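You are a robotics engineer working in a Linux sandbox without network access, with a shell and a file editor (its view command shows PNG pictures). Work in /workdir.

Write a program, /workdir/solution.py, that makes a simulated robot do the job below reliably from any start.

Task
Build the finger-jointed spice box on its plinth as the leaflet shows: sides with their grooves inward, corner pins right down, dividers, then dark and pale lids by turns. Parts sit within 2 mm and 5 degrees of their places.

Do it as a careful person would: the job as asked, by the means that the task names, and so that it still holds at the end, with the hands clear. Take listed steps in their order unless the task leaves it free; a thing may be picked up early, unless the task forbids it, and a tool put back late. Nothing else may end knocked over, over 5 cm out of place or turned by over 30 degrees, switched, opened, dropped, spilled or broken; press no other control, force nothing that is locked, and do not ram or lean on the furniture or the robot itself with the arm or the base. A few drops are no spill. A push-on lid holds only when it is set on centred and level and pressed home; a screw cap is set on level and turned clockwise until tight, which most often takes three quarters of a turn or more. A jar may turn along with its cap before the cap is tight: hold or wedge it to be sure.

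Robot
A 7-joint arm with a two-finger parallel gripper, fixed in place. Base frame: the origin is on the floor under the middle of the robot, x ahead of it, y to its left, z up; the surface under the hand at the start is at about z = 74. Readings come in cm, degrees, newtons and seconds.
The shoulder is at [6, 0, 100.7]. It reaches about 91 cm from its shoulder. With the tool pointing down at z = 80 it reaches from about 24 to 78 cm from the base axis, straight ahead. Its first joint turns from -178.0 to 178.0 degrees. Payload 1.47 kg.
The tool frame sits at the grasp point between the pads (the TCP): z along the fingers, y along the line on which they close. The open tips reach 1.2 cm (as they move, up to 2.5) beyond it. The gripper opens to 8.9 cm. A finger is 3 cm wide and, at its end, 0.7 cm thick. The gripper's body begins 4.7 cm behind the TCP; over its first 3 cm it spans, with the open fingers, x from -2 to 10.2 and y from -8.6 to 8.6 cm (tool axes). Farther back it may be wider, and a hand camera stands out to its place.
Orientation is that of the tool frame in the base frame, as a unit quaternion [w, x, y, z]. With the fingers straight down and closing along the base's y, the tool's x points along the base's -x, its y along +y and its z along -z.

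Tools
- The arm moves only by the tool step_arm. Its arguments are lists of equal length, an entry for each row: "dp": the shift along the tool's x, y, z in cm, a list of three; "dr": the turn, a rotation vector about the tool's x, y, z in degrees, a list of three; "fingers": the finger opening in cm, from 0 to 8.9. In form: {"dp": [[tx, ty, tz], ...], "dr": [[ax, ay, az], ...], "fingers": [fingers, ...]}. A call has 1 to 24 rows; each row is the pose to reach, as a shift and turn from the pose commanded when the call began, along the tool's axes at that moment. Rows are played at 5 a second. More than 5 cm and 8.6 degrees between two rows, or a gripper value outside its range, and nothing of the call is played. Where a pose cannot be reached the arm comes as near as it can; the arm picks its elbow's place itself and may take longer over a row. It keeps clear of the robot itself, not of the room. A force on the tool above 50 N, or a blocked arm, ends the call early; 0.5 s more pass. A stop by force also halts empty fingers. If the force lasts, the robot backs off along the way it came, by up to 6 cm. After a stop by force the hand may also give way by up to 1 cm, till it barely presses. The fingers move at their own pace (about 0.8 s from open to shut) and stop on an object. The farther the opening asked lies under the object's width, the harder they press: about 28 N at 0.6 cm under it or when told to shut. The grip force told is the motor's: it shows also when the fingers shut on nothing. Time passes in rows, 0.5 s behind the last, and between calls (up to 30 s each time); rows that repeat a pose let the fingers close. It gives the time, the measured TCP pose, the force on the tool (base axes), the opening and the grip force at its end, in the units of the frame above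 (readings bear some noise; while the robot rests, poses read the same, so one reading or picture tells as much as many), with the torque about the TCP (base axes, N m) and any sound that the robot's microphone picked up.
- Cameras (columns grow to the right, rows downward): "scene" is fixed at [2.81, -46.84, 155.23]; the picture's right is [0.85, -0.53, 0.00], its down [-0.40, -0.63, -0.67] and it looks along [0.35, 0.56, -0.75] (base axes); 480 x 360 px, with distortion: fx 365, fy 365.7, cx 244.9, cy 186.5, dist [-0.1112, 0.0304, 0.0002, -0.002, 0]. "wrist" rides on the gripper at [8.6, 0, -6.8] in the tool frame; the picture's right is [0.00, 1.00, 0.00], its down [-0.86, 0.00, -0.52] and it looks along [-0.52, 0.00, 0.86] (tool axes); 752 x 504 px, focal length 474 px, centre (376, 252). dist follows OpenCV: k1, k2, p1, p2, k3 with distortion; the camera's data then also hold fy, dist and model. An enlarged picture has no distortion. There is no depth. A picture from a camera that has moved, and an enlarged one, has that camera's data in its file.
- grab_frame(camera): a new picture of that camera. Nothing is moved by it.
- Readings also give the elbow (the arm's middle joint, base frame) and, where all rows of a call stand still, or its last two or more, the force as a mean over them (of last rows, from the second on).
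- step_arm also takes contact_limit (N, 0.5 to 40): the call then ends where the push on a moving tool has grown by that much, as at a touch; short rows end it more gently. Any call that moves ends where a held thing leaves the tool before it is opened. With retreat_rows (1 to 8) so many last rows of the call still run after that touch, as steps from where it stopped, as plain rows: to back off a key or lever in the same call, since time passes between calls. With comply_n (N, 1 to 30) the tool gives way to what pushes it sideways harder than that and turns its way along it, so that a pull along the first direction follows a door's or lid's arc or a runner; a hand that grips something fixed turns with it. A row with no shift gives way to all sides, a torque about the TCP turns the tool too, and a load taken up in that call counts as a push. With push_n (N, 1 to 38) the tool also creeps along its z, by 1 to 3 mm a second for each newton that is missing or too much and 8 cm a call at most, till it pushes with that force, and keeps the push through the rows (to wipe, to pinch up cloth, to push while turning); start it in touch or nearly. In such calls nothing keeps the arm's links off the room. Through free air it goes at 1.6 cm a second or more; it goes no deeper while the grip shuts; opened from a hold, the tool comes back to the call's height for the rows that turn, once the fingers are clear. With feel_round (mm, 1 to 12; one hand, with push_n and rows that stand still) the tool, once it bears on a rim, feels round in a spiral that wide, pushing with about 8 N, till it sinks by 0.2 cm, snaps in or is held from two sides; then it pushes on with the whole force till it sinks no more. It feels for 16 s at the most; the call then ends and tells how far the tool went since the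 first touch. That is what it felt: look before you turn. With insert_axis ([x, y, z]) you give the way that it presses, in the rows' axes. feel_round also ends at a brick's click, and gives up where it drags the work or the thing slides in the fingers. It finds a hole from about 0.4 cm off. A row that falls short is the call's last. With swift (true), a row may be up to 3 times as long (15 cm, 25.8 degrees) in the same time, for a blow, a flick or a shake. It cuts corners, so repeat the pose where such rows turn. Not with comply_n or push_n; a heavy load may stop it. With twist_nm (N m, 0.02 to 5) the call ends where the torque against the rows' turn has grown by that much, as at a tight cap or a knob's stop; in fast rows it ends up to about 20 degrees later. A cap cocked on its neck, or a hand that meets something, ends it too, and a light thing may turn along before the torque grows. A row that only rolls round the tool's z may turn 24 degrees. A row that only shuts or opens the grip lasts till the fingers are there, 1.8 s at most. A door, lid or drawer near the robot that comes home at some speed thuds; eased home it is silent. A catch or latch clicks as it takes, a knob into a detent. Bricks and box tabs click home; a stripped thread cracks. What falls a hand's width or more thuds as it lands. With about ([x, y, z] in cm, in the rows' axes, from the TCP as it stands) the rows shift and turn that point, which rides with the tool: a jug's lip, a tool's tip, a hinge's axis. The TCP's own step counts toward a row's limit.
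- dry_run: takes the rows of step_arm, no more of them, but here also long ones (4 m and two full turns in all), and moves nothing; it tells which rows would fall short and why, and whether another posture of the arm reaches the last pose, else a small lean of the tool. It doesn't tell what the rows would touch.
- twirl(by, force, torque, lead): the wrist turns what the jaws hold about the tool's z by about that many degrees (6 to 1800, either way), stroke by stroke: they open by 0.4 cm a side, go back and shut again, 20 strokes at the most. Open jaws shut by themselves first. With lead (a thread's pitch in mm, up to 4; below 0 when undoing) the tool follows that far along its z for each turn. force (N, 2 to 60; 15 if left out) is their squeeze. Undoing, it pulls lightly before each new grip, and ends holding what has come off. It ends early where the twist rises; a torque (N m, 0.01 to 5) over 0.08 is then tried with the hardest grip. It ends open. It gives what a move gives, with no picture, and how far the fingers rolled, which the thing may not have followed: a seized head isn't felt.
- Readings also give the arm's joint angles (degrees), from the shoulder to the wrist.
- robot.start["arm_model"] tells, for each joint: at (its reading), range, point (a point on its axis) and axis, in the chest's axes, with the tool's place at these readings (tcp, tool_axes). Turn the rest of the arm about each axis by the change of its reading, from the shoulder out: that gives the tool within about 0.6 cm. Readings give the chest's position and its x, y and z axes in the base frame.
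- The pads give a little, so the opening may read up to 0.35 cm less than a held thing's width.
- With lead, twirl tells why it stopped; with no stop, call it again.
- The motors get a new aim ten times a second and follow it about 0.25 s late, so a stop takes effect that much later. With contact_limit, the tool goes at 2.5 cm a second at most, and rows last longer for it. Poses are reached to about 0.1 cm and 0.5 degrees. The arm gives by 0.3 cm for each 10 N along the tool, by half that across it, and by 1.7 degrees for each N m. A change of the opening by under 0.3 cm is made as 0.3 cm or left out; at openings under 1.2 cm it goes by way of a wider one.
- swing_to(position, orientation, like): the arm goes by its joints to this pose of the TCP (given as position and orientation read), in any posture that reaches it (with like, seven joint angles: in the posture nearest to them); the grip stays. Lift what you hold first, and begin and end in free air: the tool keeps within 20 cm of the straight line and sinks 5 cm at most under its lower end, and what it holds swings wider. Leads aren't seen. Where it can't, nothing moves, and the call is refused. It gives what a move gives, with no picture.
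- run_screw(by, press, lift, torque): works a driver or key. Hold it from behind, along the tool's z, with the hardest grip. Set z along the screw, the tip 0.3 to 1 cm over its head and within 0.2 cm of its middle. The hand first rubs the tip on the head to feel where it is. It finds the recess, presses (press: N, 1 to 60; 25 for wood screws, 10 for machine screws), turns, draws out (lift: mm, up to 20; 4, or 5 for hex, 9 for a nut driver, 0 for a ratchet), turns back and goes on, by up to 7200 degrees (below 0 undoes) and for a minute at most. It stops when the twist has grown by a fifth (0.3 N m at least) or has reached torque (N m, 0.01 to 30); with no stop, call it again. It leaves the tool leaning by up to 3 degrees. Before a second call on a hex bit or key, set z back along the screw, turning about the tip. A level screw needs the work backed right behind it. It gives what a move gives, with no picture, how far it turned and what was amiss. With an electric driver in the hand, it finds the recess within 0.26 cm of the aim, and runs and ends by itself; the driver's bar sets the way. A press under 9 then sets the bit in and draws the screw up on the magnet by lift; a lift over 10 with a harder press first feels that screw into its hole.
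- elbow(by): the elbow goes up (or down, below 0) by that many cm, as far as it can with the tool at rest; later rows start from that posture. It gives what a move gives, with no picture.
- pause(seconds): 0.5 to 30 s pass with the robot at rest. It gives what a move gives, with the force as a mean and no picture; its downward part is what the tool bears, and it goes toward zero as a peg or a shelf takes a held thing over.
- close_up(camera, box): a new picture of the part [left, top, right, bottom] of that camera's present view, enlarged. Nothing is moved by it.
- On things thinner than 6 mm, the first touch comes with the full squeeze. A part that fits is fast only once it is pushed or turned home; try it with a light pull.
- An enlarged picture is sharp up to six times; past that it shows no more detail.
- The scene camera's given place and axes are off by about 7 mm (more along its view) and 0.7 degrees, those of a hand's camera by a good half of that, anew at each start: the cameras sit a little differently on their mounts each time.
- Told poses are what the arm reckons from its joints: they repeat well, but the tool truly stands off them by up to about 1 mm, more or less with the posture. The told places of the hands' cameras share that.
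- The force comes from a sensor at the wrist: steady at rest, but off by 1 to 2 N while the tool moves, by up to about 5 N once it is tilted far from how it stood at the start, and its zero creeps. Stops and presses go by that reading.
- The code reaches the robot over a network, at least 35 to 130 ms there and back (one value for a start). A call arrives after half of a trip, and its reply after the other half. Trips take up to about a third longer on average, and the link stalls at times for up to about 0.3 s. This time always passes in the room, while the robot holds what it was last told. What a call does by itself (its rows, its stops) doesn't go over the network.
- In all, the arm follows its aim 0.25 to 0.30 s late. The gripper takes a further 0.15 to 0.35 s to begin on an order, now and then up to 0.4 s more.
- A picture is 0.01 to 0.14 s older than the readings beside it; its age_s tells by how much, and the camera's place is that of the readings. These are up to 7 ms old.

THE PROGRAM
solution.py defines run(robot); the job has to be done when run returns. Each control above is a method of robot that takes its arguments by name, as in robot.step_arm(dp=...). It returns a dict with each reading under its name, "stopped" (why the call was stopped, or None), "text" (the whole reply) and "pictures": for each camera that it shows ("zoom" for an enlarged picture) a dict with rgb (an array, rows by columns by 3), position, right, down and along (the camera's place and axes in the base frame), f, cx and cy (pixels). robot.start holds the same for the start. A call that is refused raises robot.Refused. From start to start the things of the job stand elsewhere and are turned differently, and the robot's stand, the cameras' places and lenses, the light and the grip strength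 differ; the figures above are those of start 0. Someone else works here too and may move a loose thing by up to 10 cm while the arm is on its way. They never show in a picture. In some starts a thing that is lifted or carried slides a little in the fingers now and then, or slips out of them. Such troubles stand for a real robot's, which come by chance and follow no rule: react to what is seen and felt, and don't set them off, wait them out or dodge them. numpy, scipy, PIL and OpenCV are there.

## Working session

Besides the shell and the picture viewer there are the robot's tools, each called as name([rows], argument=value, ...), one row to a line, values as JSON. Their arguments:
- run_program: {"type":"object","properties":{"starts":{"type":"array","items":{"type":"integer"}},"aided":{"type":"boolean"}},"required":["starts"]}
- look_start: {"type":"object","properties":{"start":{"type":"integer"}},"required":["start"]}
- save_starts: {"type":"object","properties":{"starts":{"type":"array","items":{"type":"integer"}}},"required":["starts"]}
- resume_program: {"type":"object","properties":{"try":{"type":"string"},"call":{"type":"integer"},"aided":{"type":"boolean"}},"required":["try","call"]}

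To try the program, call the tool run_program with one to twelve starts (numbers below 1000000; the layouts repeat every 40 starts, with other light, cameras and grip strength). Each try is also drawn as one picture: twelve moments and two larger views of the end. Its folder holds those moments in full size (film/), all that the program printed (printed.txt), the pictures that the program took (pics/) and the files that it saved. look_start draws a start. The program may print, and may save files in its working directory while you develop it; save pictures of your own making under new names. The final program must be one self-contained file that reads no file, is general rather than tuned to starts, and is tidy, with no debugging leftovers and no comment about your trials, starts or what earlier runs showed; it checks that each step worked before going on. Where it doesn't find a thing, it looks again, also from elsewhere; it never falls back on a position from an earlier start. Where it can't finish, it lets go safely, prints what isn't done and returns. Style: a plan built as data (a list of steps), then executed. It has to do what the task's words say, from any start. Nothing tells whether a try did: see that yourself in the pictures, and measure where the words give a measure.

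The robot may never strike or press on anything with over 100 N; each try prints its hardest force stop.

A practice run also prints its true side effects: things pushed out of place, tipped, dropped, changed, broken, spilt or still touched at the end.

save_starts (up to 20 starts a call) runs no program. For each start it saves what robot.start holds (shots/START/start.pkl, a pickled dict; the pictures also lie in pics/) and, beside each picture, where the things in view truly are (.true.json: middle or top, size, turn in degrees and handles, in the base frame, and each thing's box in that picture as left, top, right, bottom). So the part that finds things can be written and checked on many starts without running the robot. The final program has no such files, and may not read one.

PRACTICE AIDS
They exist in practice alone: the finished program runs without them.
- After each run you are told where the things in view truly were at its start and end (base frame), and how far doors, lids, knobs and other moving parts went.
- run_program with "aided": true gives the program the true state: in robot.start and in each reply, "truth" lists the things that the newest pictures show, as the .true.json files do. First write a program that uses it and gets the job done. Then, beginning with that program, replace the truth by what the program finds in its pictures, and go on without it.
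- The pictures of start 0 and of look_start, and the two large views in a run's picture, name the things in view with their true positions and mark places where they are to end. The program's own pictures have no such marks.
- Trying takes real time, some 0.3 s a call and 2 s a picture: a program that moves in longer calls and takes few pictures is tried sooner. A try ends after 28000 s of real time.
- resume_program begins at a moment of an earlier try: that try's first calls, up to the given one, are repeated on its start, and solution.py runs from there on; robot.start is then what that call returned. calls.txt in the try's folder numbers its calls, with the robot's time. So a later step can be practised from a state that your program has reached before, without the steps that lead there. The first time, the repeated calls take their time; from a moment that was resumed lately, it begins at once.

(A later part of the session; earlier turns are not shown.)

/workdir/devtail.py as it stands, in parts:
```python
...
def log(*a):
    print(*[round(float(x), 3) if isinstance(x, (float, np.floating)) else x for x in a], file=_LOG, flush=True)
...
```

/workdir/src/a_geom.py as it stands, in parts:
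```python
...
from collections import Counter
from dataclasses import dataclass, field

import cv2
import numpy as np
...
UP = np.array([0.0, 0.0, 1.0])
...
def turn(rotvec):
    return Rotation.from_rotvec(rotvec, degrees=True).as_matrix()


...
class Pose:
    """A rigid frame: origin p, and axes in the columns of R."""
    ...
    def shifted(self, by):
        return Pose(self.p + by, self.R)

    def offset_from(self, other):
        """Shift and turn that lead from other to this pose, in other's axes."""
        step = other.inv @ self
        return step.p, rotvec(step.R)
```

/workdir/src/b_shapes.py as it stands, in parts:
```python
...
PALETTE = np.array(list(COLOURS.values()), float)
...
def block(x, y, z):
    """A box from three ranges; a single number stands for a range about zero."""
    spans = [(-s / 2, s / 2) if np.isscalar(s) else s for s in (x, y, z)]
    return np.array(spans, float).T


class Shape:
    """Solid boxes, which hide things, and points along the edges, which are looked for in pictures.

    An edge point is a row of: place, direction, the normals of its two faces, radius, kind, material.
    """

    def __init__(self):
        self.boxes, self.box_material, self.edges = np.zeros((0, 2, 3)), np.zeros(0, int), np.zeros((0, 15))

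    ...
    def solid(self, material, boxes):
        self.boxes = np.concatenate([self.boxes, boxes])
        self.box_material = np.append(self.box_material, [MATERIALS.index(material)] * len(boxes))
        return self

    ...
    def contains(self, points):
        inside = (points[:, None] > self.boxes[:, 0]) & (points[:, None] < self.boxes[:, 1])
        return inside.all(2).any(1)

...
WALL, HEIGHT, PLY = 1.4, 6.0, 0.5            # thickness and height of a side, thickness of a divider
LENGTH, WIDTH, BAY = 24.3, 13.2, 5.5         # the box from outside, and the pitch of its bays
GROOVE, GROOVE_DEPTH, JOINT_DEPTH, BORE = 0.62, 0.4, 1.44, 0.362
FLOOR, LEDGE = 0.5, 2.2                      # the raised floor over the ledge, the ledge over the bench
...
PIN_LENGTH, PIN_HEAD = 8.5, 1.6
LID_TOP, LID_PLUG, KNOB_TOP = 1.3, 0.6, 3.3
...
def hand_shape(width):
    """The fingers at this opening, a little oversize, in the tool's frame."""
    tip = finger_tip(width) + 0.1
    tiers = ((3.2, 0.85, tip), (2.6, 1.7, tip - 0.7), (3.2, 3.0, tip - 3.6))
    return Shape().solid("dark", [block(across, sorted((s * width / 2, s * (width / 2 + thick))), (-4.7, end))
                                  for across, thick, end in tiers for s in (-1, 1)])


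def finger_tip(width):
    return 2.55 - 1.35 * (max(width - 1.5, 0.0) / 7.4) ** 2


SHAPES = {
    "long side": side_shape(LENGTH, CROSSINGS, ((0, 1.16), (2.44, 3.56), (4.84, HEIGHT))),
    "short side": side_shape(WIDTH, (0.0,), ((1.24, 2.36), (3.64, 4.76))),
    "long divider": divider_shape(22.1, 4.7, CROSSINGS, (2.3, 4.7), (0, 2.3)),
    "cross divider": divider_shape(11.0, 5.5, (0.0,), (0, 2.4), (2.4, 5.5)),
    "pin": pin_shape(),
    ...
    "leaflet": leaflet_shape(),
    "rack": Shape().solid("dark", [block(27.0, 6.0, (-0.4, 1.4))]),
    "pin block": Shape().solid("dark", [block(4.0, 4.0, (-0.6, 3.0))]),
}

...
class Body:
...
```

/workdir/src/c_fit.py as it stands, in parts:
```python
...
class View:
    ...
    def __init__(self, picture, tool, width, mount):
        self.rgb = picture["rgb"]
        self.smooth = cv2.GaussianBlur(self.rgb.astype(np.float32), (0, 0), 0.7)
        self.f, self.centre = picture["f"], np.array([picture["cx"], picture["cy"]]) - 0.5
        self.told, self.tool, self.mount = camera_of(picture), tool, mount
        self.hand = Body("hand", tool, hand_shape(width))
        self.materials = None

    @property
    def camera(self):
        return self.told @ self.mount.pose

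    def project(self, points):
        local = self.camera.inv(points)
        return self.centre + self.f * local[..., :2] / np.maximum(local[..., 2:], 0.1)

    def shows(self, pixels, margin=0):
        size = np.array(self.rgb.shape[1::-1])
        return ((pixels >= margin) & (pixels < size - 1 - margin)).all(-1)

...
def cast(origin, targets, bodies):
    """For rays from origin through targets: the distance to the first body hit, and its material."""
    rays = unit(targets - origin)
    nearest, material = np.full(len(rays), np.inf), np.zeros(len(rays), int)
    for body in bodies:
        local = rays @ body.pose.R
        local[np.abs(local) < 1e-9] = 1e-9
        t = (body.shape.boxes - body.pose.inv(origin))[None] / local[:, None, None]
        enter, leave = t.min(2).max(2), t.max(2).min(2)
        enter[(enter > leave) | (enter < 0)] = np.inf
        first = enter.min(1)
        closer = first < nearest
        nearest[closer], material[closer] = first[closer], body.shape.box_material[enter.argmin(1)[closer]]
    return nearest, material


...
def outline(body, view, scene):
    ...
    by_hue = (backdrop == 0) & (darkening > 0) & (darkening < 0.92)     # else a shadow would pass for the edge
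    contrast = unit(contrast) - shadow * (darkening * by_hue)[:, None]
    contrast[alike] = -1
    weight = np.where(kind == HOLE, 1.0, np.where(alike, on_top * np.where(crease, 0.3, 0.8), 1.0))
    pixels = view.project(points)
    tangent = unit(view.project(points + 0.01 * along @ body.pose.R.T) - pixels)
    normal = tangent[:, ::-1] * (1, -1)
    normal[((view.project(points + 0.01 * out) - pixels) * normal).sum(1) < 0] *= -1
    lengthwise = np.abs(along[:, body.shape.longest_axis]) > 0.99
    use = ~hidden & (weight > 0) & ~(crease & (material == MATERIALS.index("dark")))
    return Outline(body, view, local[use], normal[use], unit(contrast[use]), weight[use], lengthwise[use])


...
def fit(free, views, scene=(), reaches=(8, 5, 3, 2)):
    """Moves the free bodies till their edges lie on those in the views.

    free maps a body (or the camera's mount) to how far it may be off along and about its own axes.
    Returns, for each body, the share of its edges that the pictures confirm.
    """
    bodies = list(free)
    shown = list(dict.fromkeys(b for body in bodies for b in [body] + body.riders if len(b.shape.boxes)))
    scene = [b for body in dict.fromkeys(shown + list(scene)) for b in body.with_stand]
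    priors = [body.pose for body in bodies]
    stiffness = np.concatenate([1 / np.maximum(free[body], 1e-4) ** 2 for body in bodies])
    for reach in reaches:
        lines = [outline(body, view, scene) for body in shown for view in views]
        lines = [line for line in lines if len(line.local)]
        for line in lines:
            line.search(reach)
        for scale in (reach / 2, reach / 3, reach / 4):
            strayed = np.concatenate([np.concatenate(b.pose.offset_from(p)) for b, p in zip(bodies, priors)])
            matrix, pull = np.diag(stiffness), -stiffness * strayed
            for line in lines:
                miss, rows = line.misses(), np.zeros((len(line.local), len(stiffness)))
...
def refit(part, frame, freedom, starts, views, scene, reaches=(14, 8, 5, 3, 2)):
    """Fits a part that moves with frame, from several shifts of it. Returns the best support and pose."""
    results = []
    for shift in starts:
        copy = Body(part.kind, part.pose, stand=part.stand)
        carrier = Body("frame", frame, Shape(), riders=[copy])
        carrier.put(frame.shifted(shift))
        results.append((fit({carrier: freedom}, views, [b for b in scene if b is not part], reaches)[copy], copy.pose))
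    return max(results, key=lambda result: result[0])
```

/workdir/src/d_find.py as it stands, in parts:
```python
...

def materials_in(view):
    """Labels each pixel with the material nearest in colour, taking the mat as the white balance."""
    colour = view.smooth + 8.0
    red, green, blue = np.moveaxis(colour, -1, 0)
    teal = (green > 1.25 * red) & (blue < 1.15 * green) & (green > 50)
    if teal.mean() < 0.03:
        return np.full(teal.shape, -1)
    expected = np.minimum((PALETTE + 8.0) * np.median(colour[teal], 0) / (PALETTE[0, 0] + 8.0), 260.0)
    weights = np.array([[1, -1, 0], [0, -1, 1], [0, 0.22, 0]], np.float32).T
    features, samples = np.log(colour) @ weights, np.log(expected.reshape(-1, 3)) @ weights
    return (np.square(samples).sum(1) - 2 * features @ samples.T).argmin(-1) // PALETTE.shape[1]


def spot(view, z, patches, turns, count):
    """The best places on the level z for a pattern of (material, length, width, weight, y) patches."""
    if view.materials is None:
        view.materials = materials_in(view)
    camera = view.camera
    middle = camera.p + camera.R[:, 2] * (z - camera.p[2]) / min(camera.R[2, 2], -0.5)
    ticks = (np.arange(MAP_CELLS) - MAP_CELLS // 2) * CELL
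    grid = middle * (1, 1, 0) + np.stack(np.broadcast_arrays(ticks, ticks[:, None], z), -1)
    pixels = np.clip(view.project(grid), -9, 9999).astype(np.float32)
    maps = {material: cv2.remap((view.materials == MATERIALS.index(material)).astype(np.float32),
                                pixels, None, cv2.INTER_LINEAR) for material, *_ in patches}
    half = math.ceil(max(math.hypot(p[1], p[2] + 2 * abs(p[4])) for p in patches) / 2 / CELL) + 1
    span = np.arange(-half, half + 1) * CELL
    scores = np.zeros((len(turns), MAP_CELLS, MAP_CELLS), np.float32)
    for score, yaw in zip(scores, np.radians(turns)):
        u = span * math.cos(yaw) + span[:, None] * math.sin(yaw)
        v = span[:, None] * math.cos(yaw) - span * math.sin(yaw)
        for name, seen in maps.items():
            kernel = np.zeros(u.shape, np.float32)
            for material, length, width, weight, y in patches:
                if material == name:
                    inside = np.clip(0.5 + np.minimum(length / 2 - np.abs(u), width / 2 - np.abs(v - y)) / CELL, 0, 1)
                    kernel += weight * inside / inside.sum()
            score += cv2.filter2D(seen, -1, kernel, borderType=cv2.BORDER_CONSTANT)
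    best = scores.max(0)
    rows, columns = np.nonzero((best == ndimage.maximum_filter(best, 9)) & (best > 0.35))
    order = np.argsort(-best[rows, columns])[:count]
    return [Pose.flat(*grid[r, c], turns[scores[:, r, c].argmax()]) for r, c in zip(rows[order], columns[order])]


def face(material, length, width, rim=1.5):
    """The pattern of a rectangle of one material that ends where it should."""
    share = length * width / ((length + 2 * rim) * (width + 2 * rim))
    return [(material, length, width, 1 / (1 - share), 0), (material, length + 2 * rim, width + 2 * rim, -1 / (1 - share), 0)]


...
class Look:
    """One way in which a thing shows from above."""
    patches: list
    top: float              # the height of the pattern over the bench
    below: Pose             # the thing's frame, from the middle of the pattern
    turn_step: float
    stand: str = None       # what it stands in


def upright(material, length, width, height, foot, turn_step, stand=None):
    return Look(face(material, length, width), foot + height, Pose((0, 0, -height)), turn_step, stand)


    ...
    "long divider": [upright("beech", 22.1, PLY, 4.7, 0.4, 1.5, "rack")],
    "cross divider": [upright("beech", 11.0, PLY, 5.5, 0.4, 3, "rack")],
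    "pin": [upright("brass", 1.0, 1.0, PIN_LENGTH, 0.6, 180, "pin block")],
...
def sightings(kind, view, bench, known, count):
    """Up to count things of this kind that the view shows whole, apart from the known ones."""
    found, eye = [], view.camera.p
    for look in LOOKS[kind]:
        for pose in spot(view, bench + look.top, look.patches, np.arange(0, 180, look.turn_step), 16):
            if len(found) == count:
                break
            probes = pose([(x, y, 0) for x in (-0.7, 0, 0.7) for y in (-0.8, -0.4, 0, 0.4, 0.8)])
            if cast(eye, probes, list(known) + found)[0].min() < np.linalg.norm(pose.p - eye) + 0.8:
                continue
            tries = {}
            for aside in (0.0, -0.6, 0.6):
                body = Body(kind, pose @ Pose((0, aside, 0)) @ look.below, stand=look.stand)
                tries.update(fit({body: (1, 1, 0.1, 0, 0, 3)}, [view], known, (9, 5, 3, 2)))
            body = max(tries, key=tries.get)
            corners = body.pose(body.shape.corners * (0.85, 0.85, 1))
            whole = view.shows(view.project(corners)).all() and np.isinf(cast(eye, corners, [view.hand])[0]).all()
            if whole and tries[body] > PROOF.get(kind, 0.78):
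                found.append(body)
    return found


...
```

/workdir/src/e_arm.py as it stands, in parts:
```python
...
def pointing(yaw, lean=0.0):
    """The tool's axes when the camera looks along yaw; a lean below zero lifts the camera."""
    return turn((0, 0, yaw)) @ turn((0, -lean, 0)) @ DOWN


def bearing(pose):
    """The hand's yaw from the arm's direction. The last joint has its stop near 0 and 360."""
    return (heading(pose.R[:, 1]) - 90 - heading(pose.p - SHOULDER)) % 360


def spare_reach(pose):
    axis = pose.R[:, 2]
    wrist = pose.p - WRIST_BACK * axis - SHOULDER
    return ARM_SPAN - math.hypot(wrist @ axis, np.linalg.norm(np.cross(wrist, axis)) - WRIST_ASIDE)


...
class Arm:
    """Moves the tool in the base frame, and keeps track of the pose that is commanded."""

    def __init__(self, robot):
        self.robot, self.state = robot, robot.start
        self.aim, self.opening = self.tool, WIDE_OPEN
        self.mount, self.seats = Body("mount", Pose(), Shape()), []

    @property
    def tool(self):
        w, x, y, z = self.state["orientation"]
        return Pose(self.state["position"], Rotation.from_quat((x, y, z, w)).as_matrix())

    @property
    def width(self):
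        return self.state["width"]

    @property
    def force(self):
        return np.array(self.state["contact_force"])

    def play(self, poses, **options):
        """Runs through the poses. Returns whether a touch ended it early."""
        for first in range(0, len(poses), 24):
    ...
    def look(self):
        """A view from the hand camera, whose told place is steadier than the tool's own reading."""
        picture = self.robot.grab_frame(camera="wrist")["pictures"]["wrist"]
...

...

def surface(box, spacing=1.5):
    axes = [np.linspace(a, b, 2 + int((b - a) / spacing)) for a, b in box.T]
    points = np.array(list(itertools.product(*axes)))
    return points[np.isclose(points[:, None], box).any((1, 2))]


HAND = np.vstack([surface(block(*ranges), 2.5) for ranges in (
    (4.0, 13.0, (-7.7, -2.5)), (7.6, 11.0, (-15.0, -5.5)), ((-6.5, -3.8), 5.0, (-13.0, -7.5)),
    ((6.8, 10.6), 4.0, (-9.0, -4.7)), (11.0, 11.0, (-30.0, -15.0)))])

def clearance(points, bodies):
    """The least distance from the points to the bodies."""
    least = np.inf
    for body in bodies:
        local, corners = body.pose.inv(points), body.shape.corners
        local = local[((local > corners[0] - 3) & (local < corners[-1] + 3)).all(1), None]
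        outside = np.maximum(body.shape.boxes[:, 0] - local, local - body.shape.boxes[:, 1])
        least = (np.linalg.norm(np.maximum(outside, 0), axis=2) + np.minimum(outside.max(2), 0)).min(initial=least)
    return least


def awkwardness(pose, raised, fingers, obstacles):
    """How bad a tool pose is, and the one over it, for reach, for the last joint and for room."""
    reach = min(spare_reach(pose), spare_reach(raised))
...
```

```bash
cd /workdir && cp -r src src_v1 && python3 - <<'E'
p='src/a_geom.py'; s=open(p).read()
s=s.replace("from dataclasses import dataclass, field\n","from dataclasses import dataclass, field\nfrom functools import cached_property\n")
s=s.replace('''    def offset_from(self''','''    def about(self, point):
        """The same turn, made about this point and not about the origin."""
        return Pose(point - self.R @ point, self.R)

    def offset_from(self''')
open(p,'w').write(s)

p='src/b_shapes.py'; s=open(p).read()
s=s.replace('''    @property
    def corners(self):
        return np.array(list(itertools.product(*zip(self.boxes.min((0, 1)), self.boxes.max((0, 1))))))

    @property
    def longest_axis(self):
        return np.ptp(self.boxes, axis=(0, 1)).argmax()
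''','''    @cached_property
    def corners(self):
        return np.array(list(itertools.product(*zip(self.boxes.min((0, 1)), self.boxes.max((0, 1))))))

    @cached_property
    def middle(self):
        return self.corners.mean(0)

    @cached_property
    def size(self):
        return np.ptp(self.corners, axis=0)
''')
s=s.replace('''    "rack": Shape().solid("dark", [block(27.0, 6.0, (-0.4, 1.4))]),
    "pin block": Shape().solid("dark", [block(4.0, 4.0, (-0.6, 3.0))]),
}''','''    "bench": Shape().solid("mat", [block(400.0, 400.0, (-10.0, 0.0))]),
    "rack": Shape().solid("dark", [block(27.0, 5.7, (-0.4, 1.4))]),         # a stand's share for one part
    "small rack": Shape().solid("dark", [block(13.2, 4.8, (-0.4, 1.4))]),
    "pin block": Shape().solid("dark", [block(4.2, 4.2, (-0.6, 3.0))]),
    "mat": Shape().solid("mat", [block(1.0, 1.0, (-1.0, 0.0))]),
}''')
a=s.index("    stand: str = None   ")
s=s[:a]+'''    riders: list = field(default_factory=list)      # the bodies that move with it
    stand: "Body" = None                            # where a part stood at first

    def __post_init__(self):
        self.shape = self.shape or SHAPES[self.kind]

    def put(self, pose):
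        for rider in self.riders:
            rider.pose = pose @ self.pose.inv @ rider.pose
        self.pose = pose

    @property
    def middle(self):
        return self.pose(self.shape.middle)

    def distance_from(self, pose):
        """How far its farthest corner is from where it would be at that pose."""
        return np.linalg.norm(self.pose(self.shape.corners) - pose(self.shape.corners), axis=1).max()
'''
s=s.replace('''class Shape:''','''def surface(box, spacing=1.5):
    """Points spread over the faces of a box."""
    axes = [np.linspace(a, b, 2 + int((b - a) / spacing)) for a, b in box.T]
    points = np.array(list(itertools.product(*axes)))
    return points[np.isclose(points[:, None], box).any((1, 2))]


class Shape:''')
s+='''

def clearance(points, bodies):
    """The least distance from the points to the bodies, if that is small; below zero inside them."""
    least = 9.0
    for body in bodies:
        local = (points - body.pose.p) @ body.pose.R
        local = local[(np.abs(local - body.shape.middle) < body.shape.size / 2 + 3).all(1), None]
        if len(local):
            outside = np.maximum(body.shape.boxes[:, 0] - local, local - body.shape.boxes[:, 1])
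            least = (np.linalg.norm(np.maximum(outside, 0), axis=2) + np.minimum(outside.max(2), 0)).min(initial=least)
    return least
'''
open(p,'w').write(s)

p='src/c_fit.py'; s=open(p).read()
s=s.replace('''    for body in bodies:
        local = rays @ body.pose.R
''','''    for body in bodies:
        middle = body.middle - origin
        near = np.nonzero(middle @ middle - (rays @ middle) ** 2 < body.shape.size @ body.shape.size / 4)[0]
        if not len(near):
            continue
        local = rays[near] @ body.pose.R
''')
s=s.replace('''        closer = first < nearest
        nearest[closer], material[closer] = first[closer], body.shape.box_material[enter.argmin(1)[closer]]
''','''        closer = first < nearest[near]
        nearest[near[closer]] = first[closer]
        material[near[closer]] = body.shape.box_material[enter.argmin(1)[closer]]
''')
s=s.replace("along[:, body.shape.longest_axis]","along[:, body.shape.size.argmax()]")
s=s.replace('''    scene = [b for body in dict.fromkeys(shown + list(scene)) for b in body.with_stand]
''','''    scene = list(dict.fromkeys(shown + list(scene)))
''').replace("for body in shown for view in views]","for body in shown if len(body.shape.edges) for view in views]")
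s=s.replace("copy = Body(part.kind, part.pose, stand=part.stand)","copy = Body(part.kind, part.pose)")
open(p,'w').write(s)

p='src/d_find.py'; s=open(p).read()
s=s.replace("    stand: str = None       # what it stands in","    stand: str              # what it stands in or on")
s=s.replace("turn_step, stand=None):","turn_step, stand=\"mat\"):").replace('5.5, 0.4, 3, "rack")','5.5, 0.4, 3, "small rack")')
s=s.replace("np.linalg.norm(pose.p - eye) + 0.8:","np.linalg.norm(pose.p - eye) + 1.5:")
s=s.replace('''                body = Body(kind, pose @ Pose((0, aside, 0)) @ look.below, stand=look.stand)
                tries.update(fit({body: (1, 1, 0.1, 0, 0, 3)}, [view], known, (9, 5, 3, 2)))
''','''                body = Body(kind, pose @ Pose((0, aside, 0)) @ look.below)
                body.stand = Body(look.stand, body.pose)
                body.riders = [body.stand]
                tries[body] = fit({body: (1, 1, 0.1, 0, 0, 3)}, [view], known, (9, 5, 3, 2))[body]
                body.riders = []
''')
open(p,'w').write(s)

p='src/e_arm.py'; s=open(p).read()
a=s.index("def surface(box")
s=s[:a].rstrip()+"\n"
open(p,'w').write(s)
E
git mv -k x y 2>/dev/null; mv src/f_job.py src/h_job.py; grep -n "probes\|known" src/d_find.py; python3 - <<'E'
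import pickle,json
print(open('/workdir/shots/2/pics/000_scene.true.json').read()[:700] if False else '')
E
```

```text
85:def sightings(kind, view, bench, known, count):
86:    """Up to count things of this kind that the view shows whole, apart from the known ones."""
92:            probes = pose([(x, y, 0) for x in (-0.7, 0, 0.7) for y in (-0.8, -0.4, 0, 0.4, 0.8)])
93:            if cast(eye, probes, list(known) + found)[0].min() < np.linalg.norm(pose.p - eye) + 1.5:
100:                tries[body] = fit({body: (1, 1, 0.1, 0, 0, 3)}, [view], known, (9, 5, 3, 2))[body]
```

```bash
cd /workdir && python3 - <<'E'
p='src/b_shapes.py'; s=open(p).read()
s=s.replace('''    "mat": Shape().solid("mat", [block(1.0, 1.0, (-1.0, 0.0))]),
''','''    "mat": Shape(),
    "robot": Shape().solid("pine", [block(15.0, 15.0, (-30.0, 8.0))]),
''')
open(p,'w').write(s)
p='src/d_find.py'; s=open(p).read()
s=s.replace('''    if view.materials is None:
        view.materials = materials_in(view)
''','')
a=s.index("def materials_in(view)"); b=s.index("def spot(")
s=s[:a]+s[b:]
s=s.rstrip()+'''


# ---------------------------------------------------------------- finding a part in any attitude

ANY_WAY = (0.5, 0.5, 0.5, 5, 5, 5)


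class Clues:
    """Where a view shows a material that no known body accounts for (1), and where it does not (-1)."""
    COARSE = 4

    def __init__(self, view, material, scene):
        self.view, (height, width) = view, view.materials.shape
        pixels = np.mgrid[1.5:height:self.COARSE, 1.5:width:self.COARSE][::-1].transpose(1, 2, 0)
        targets = self.point(pixels.reshape(-1, 2), 1.0)
        depth, known = (v.reshape(pixels.shape[:2]) for v in cast(view.camera.p, targets, scene + [view.hand]))
        printed = cast(view.camera.p, targets, [b for b in scene if b.kind in ("leaflet", "robot")])[0]
        unclear = ndimage.binary_dilation((known == material) | np.isfinite(printed).reshape(known.shape))
        self.depth, unclear = (v.repeat(self.COARSE, 0).repeat(self.COARSE, 1)[:height, :width] for v in (depth, unclear))
        self.sign = np.where(unclear, 0, np.where(view.materials == material, 1, -1)).astype(np.float32)

    def point(self, pixels, depth):
        rays = np.column_stack([(pixels - self.view.centre) / self.view.f, np.ones(len(pixels))])
        return self.view.camera(rays * depth)

    def patches(self, z, least):
        """The places on the level z of the patches that are bigger than least, the biggest first."""
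        mask = cv2.morphologyEx((self.sign > 0).astype(np.uint8), cv2.MORPH_OPEN, np.ones((3, 3)))
        _, _, stats, middles = cv2.connectedComponentsWithStats(mask)
        eye, areas = self.view.camera.p, stats[1:, cv2.CC_STAT_AREA]
        rays = self.point(middles[1:], 1.0) - eye
        places = eye + rays * (z - eye[2]) / rays[:, 2:]
        return [places[k] for k in np.argsort(-areas) if areas[k] * ((eye[2] - z) / self.view.f) ** 2 > least]

    def agreement(self, points, normals, areas):
        """For each row of surface points, the area that shows on the material less the area that shows off it."""
        rays = points - self.view.camera.p.astype(np.float32)
        distance = np.linalg.norm(rays, axis=-1)
        pixels = self.view.project(points)
        u, v = np.moveaxis(np.clip(pixels + 0.5, 0, np.array(self.sign.shape[::-1]) - 1).astype(int), -1, 0)
        sign = np.where(self.view.shows(pixels) & (distance < self.depth[v, u] + 0.7), self.sign[v, u], -0.1)
        return (sign * np.maximum(-(rays * normals).sum(-1) / distance, 0)) @ areas


def skin(shape, count=120):
    """Points spread at random over a shape's surface, from its middle, with their normals and areas."""
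    chance, sizes = np.random.default_rng(0), shape.boxes[:, 1] - shape.boxes[:, 0]
    faces = sizes.prod(1, keepdims=True) / sizes
    box, axis = np.divmod(chance.choice(faces.size, 20 * count, p=faces.ravel() / faces.sum()), 3)
    share, side = chance.random((len(box), 3)), chance.integers(2, size=len(box))
    share[np.arange(len(box)), axis] = side
    points, normals = shape.boxes[box, 0] + share * sizes[box], np.eye(3)[axis] * (2 * side[:, None] - 1)
    outer = np.nonzero(~shape.contains(points + 0.01 * normals))[0]
    area = 2 * faces.sum() * len(outer) / len(box)
    return points[outer[:count]] - shape.middle, normals[outer[:count]], np.full(count, area / count)


def rough_pose(shape, clues, place, seed):
    """The pose near a place at which a shape best fills the patches that the views show."""
    chance, (points, normals, areas) = np.random.default_rng(seed), skin(shape)
    middles = place + chance.normal(size=(6000, 3)) * np.minimum(shape.size.max() / 5, 2.5)
    turns = Rotation.random(len(middles), random_state=seed)
    for spread in np.geomspace(1.0, 0.06, 14):
        axes = turns.as_matrix().transpose(0, 2, 1)
        placed, facing = middles[:, None] + points @ axes, normals @ axes
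        order = np.argsort(-sum(clue.agreement(placed, facing, areas) for clue in clues))
        parents = np.tile(order[:40], 15)
        noise = chance.normal(size=(len(parents), 6)) * spread * chance.random((len(parents), 1))
        noise[:40] = 0
        middles = middles[parents] + 1.2 * noise[:, :3]
        turns = turns[parents] * Rotation.from_rotvec(noise[:, 3:] * np.where(shape.size < shape.size.max(), 0.25, 0.7))
    return Pose(middles[0] - turns[0].apply(shape.middle), turns[0].as_matrix())


def exact_pose(part, pose, views, scene):
    """Fits a part's edges from a rough pose, each way up. Returns the best support and pose."""
    results = []
    for flip in np.vstack([np.zeros(3), 180 * np.eye(3)]):
        trial = Body(part.kind, pose @ Pose(R=turn(flip)).about(part.shape.middle))
        results.append(refit(trial, Pose(trial.middle), ANY_WAY, [np.zeros(3)], views, scene, (12, 8, 5, 3, 2)))
    return max(results, key=lambda result: result[0])
'''
open(p,'w').write(s)

p='src/c_fit.py'; s=open(p).read()
s=s.replace('''        self.materials = None

''','''
    @cached_property
    def materials(self):
        """For each pixel the material nearest in colour, taking the mat as the white balance."""
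        colour = self.smooth + 8.0
        red, green, blue = np.moveaxis(colour, -1, 0)
        teal = (green > 1.25 * red) & (blue < 1.15 * green) & (green > 50)
        if teal.mean() < 0.03:
            return np.full(teal.shape, -1)
        expected = np.minimum((PALETTE + 8.0) * np.median(colour[teal], 0) / (PALETTE[0, 0] + 8.0), 260.0)
        weights = np.array([[1, -1, 0], [0, -1, 1], [0, 0.22, 0]], np.float32).T
        features, samples = np.log(colour) @ weights, np.log(expected.reshape(-1, 3)) @ weights
        return (np.square(samples).sum(1) - 2 * features @ samples.T).argmin(-1) // PALETTE.shape[1]

''')
open(p,'w').write(s)
E
cat > src/f_grasp.py <<'E'


# ---------------------------------------------------------------- grasps

FINGER = 3.0                # the width of a finger
PLAY = 1.2                  # how much wider than a part the fingers open
STAND_OFF = 4.0             # how far from a grasp the last look is taken
HOPELESS = 100.0            # the cost of what cannot be done


@cache
def hand_points(width):
    """Points on the hand's body and on its fingers, in the tool's frame."""
    blocks = ((4.0, 13.0 + width / 2, (-7.7, -2.5)), (7.6, 11.0, (-15.0, -5.5)), ((-6.5, -3.8), 5.0, (-13.0, -7.5)),
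              ((6.8, 10.6), 4.0, (-9.0, -4.7)), (11.0, 11.0, (-30.0, -15.0)))
    return (np.vstack([surface(block(*ranges), 2.5) for ranges in blocks]),
            np.vstack([surface(box, 0.7) for box in hand_shape(width).boxes[:4]]))


@dataclass
class Grasp:
    pose: Pose              # the tool, in the part's frame
    width: float
    cost: float

    def effort(self, pose, obstacles):
        """How awkward this grasp is on a part at that pose: for tilt, reach, the last joint and room."""
        tool = pose @ self.pose
        tilt, roll = math.degrees(math.acos(min(-tool.R[2, 2], 1))), abs(math.degrees(math.asin(tool.R[2, 1] * 0.999)))
        joint = 180 - abs(bearing(tool) - 180)
        if tilt > 66 or roll > 42 or joint < 10:
            return HOPELESS
        raised = tool.shifted(12 * UP)
        reach = min(spare_reach(tool), spare_reach(raised))
        if reach < 0.5:
            return HOPELESS
        body, fingers = hand_points(self.width + PLAY)
        room = min(clearance(np.vstack([tool(body), raised(body)]), obstacles), 2.5 + 5 * clearance(tool(fingers), obstacles))
        if room < 0.3:
            return HOPELESS
        return (5 * max(3 - reach, 0) + max(60 - joint, 0) ** 2 / 150 + (180 - joint) / 200
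                + 3 * max(2.5 - room, 0) ** 2 + (tilt / 30) ** 2 + (roll / 15) ** 2)


@dataclass
class Ridge:
    """A stretch of a part that the fingers can straddle. Its frame has x along it and z out of the part."""
    frame: Pose
    width: float            # between the pads
    depth: float            # how far down over it the fingers go
    half: float = 0.0       # how far along it they may sit

    def grasps(self, shape, leans, turns, shares=(0.0,)):
        for lean, yaw, shift in itertools.product(leans, turns, {self.half * share for share in shares}):
            axes = pointing(yaw, lean)
            sunk = self.depth - FINGER / 2 * abs(math.sin(math.radians(lean)))
            tips = np.array([shift, 0, -sunk / 2]) - axes[:, 2] * sunk / 2 / axes[2, 2]
            pose = self.frame @ Pose(tips - finger_tip(self.width) * axes[:, 2], axes)
            if clearance(pose(hand_points(self.width)[0]), [Body("part", Pose(), shape)]) > 0:
                yield Grasp(pose, self.width, abs(lean) / 10 + abs(shift) / 2)


def board_ridges(length, thickness, height):
    """A board's top edge and foot edge, and its two faces."""
    def frame(roll, out):
        return Pose(UP * height / 2, turn((roll, 0, 0))) @ Pose(UP * out)

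    return ([Ridge(frame(roll, height / 2), thickness, 2.4, length / 2 - 2.5) for roll in (0, 180)]
            + [Ridge(frame(roll, thickness / 2), height, thickness - 0.08, length / 2 - 2.5) for roll in (90, -90)])


@dataclass
class Handling:
    """How a kind of part is held and put in."""
    ridges: list            # it is put in by the first one
    turns: tuple            # the ways that the hand may stand to that one
    twins: list             # the turns about its middle that leave it looking the same
    entry: float            # how far over its seat it may first touch
    guide: str = None       # the kind of part that it is lined up with
    home: float = 1.3       # from this far over its seat it is let go and pressed home
    lowest: float = -1.2    # how far the fingers may take it
    freedom: tuple = (0, 0.05, 0, 0, 0, 0)      # what the camera can tell of how it lies in the fingers


def side_handling(length, guide):
    return Handling(board_ridges(length - 2 * JOINT_DEPTH, WALL, HEIGHT), (0, 180), [(0, 0, 0), (0, 180, 0)], HEIGHT, guide,
                    freedom=(0.04, 0.05, 0.04, 0.05, 0.2, 0.1))


HALF_TURN = [(0, 0, 0), (0, 0, 180)]
PIN_RIDGES = [Ridge(Pose(UP * PIN_LENGTH), 1.1, 1.3), Ridge(Pose((0.55, 0, 7.7), turn((0, 90, 0))), 1.1, 1.02)]
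LID_RIDGES = [Ridge(Pose(UP * KNOB_TOP), 1.6, 1.7), Ridge(Pose(R=turn((180, 0, 0))), 5.4, 1.4, 3.0)]
LID = Handling(LID_RIDGES, tuple(range(0, 360, 15)), HALF_TURN, LID_TOP, "long side", 0.3, freedom=(0.04, 0.05, 0.04, 0.05, 0.2, 3))
HANDLING = {
    "long side": side_handling(LENGTH, None),
    "short side": side_handling(WIDTH, "long side"),
    "pin": Handling(PIN_RIDGES, tuple(range(0, 360, 30)), [(0, 0, a) for a in range(0, 360, 30)], PIN_LENGTH - PIN_HEAD, "long side"),
    "long divider": Handling(board_ridges(22.1, PLY, 4.7), (0, 180), HALF_TURN, HEIGHT - FLOOR, "short side"),
    "cross divider": Handling(board_ridges(11.0, PLY, 5.5), (0, 180), HALF_TURN, HEIGHT - FLOOR, "long side", 2.0, 1.85),
    "dark lid": LID,
    "pale lid": LID,
}


def twins(kind, pose):
    return [pose @ Pose(R=turn(twin)).about(SHAPES[kind].middle) for twin in HANDLING[kind].twins]


@cache
def seating_grasps(kind):
    return list(HANDLING[kind].ridges[0].grasps(SHAPES[kind], (0, -10, -20, -30, -40), HANDLING[kind].turns))


@cache
def all_grasps(kind):
    return [grasp for ridge in HANDLING[kind].ridges
            for grasp in ridge.grasps(SHAPES[kind], range(-60, 61, 15), (0, 180), (0, -0.5, 0.5, -1, 1))]


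def on_end(kind, stand):
    """The poses in which a part can stand on one end in a slot, to be taken by another face."""
    shape, poses = SHAPES[kind], []
    roll, middle = (90, (0, 0, LID_TOP / 2)) if kind.endswith("lid") else (0, shape.middle)
    spare = (stand.shape.size[0] - 2.2) / 2 - 3.5
    for end, yaw, x in itertools.product((-90, 90), (0, 180), (-spare, 0, spare)):
        axes = turn((0, 0, yaw)) @ turn((0, end, 0)) @ turn((roll, 0, 0))
        poses.append(stand.pose @ Pose((x, 0, shape.size[0] / 2), axes) @ Pose(-np.array(middle)))
    return poses
E
sed -i 's/^from functools import cached_property/from functools import cache, cached_property/' src/a_geom.py
```

```text
(no output)
```

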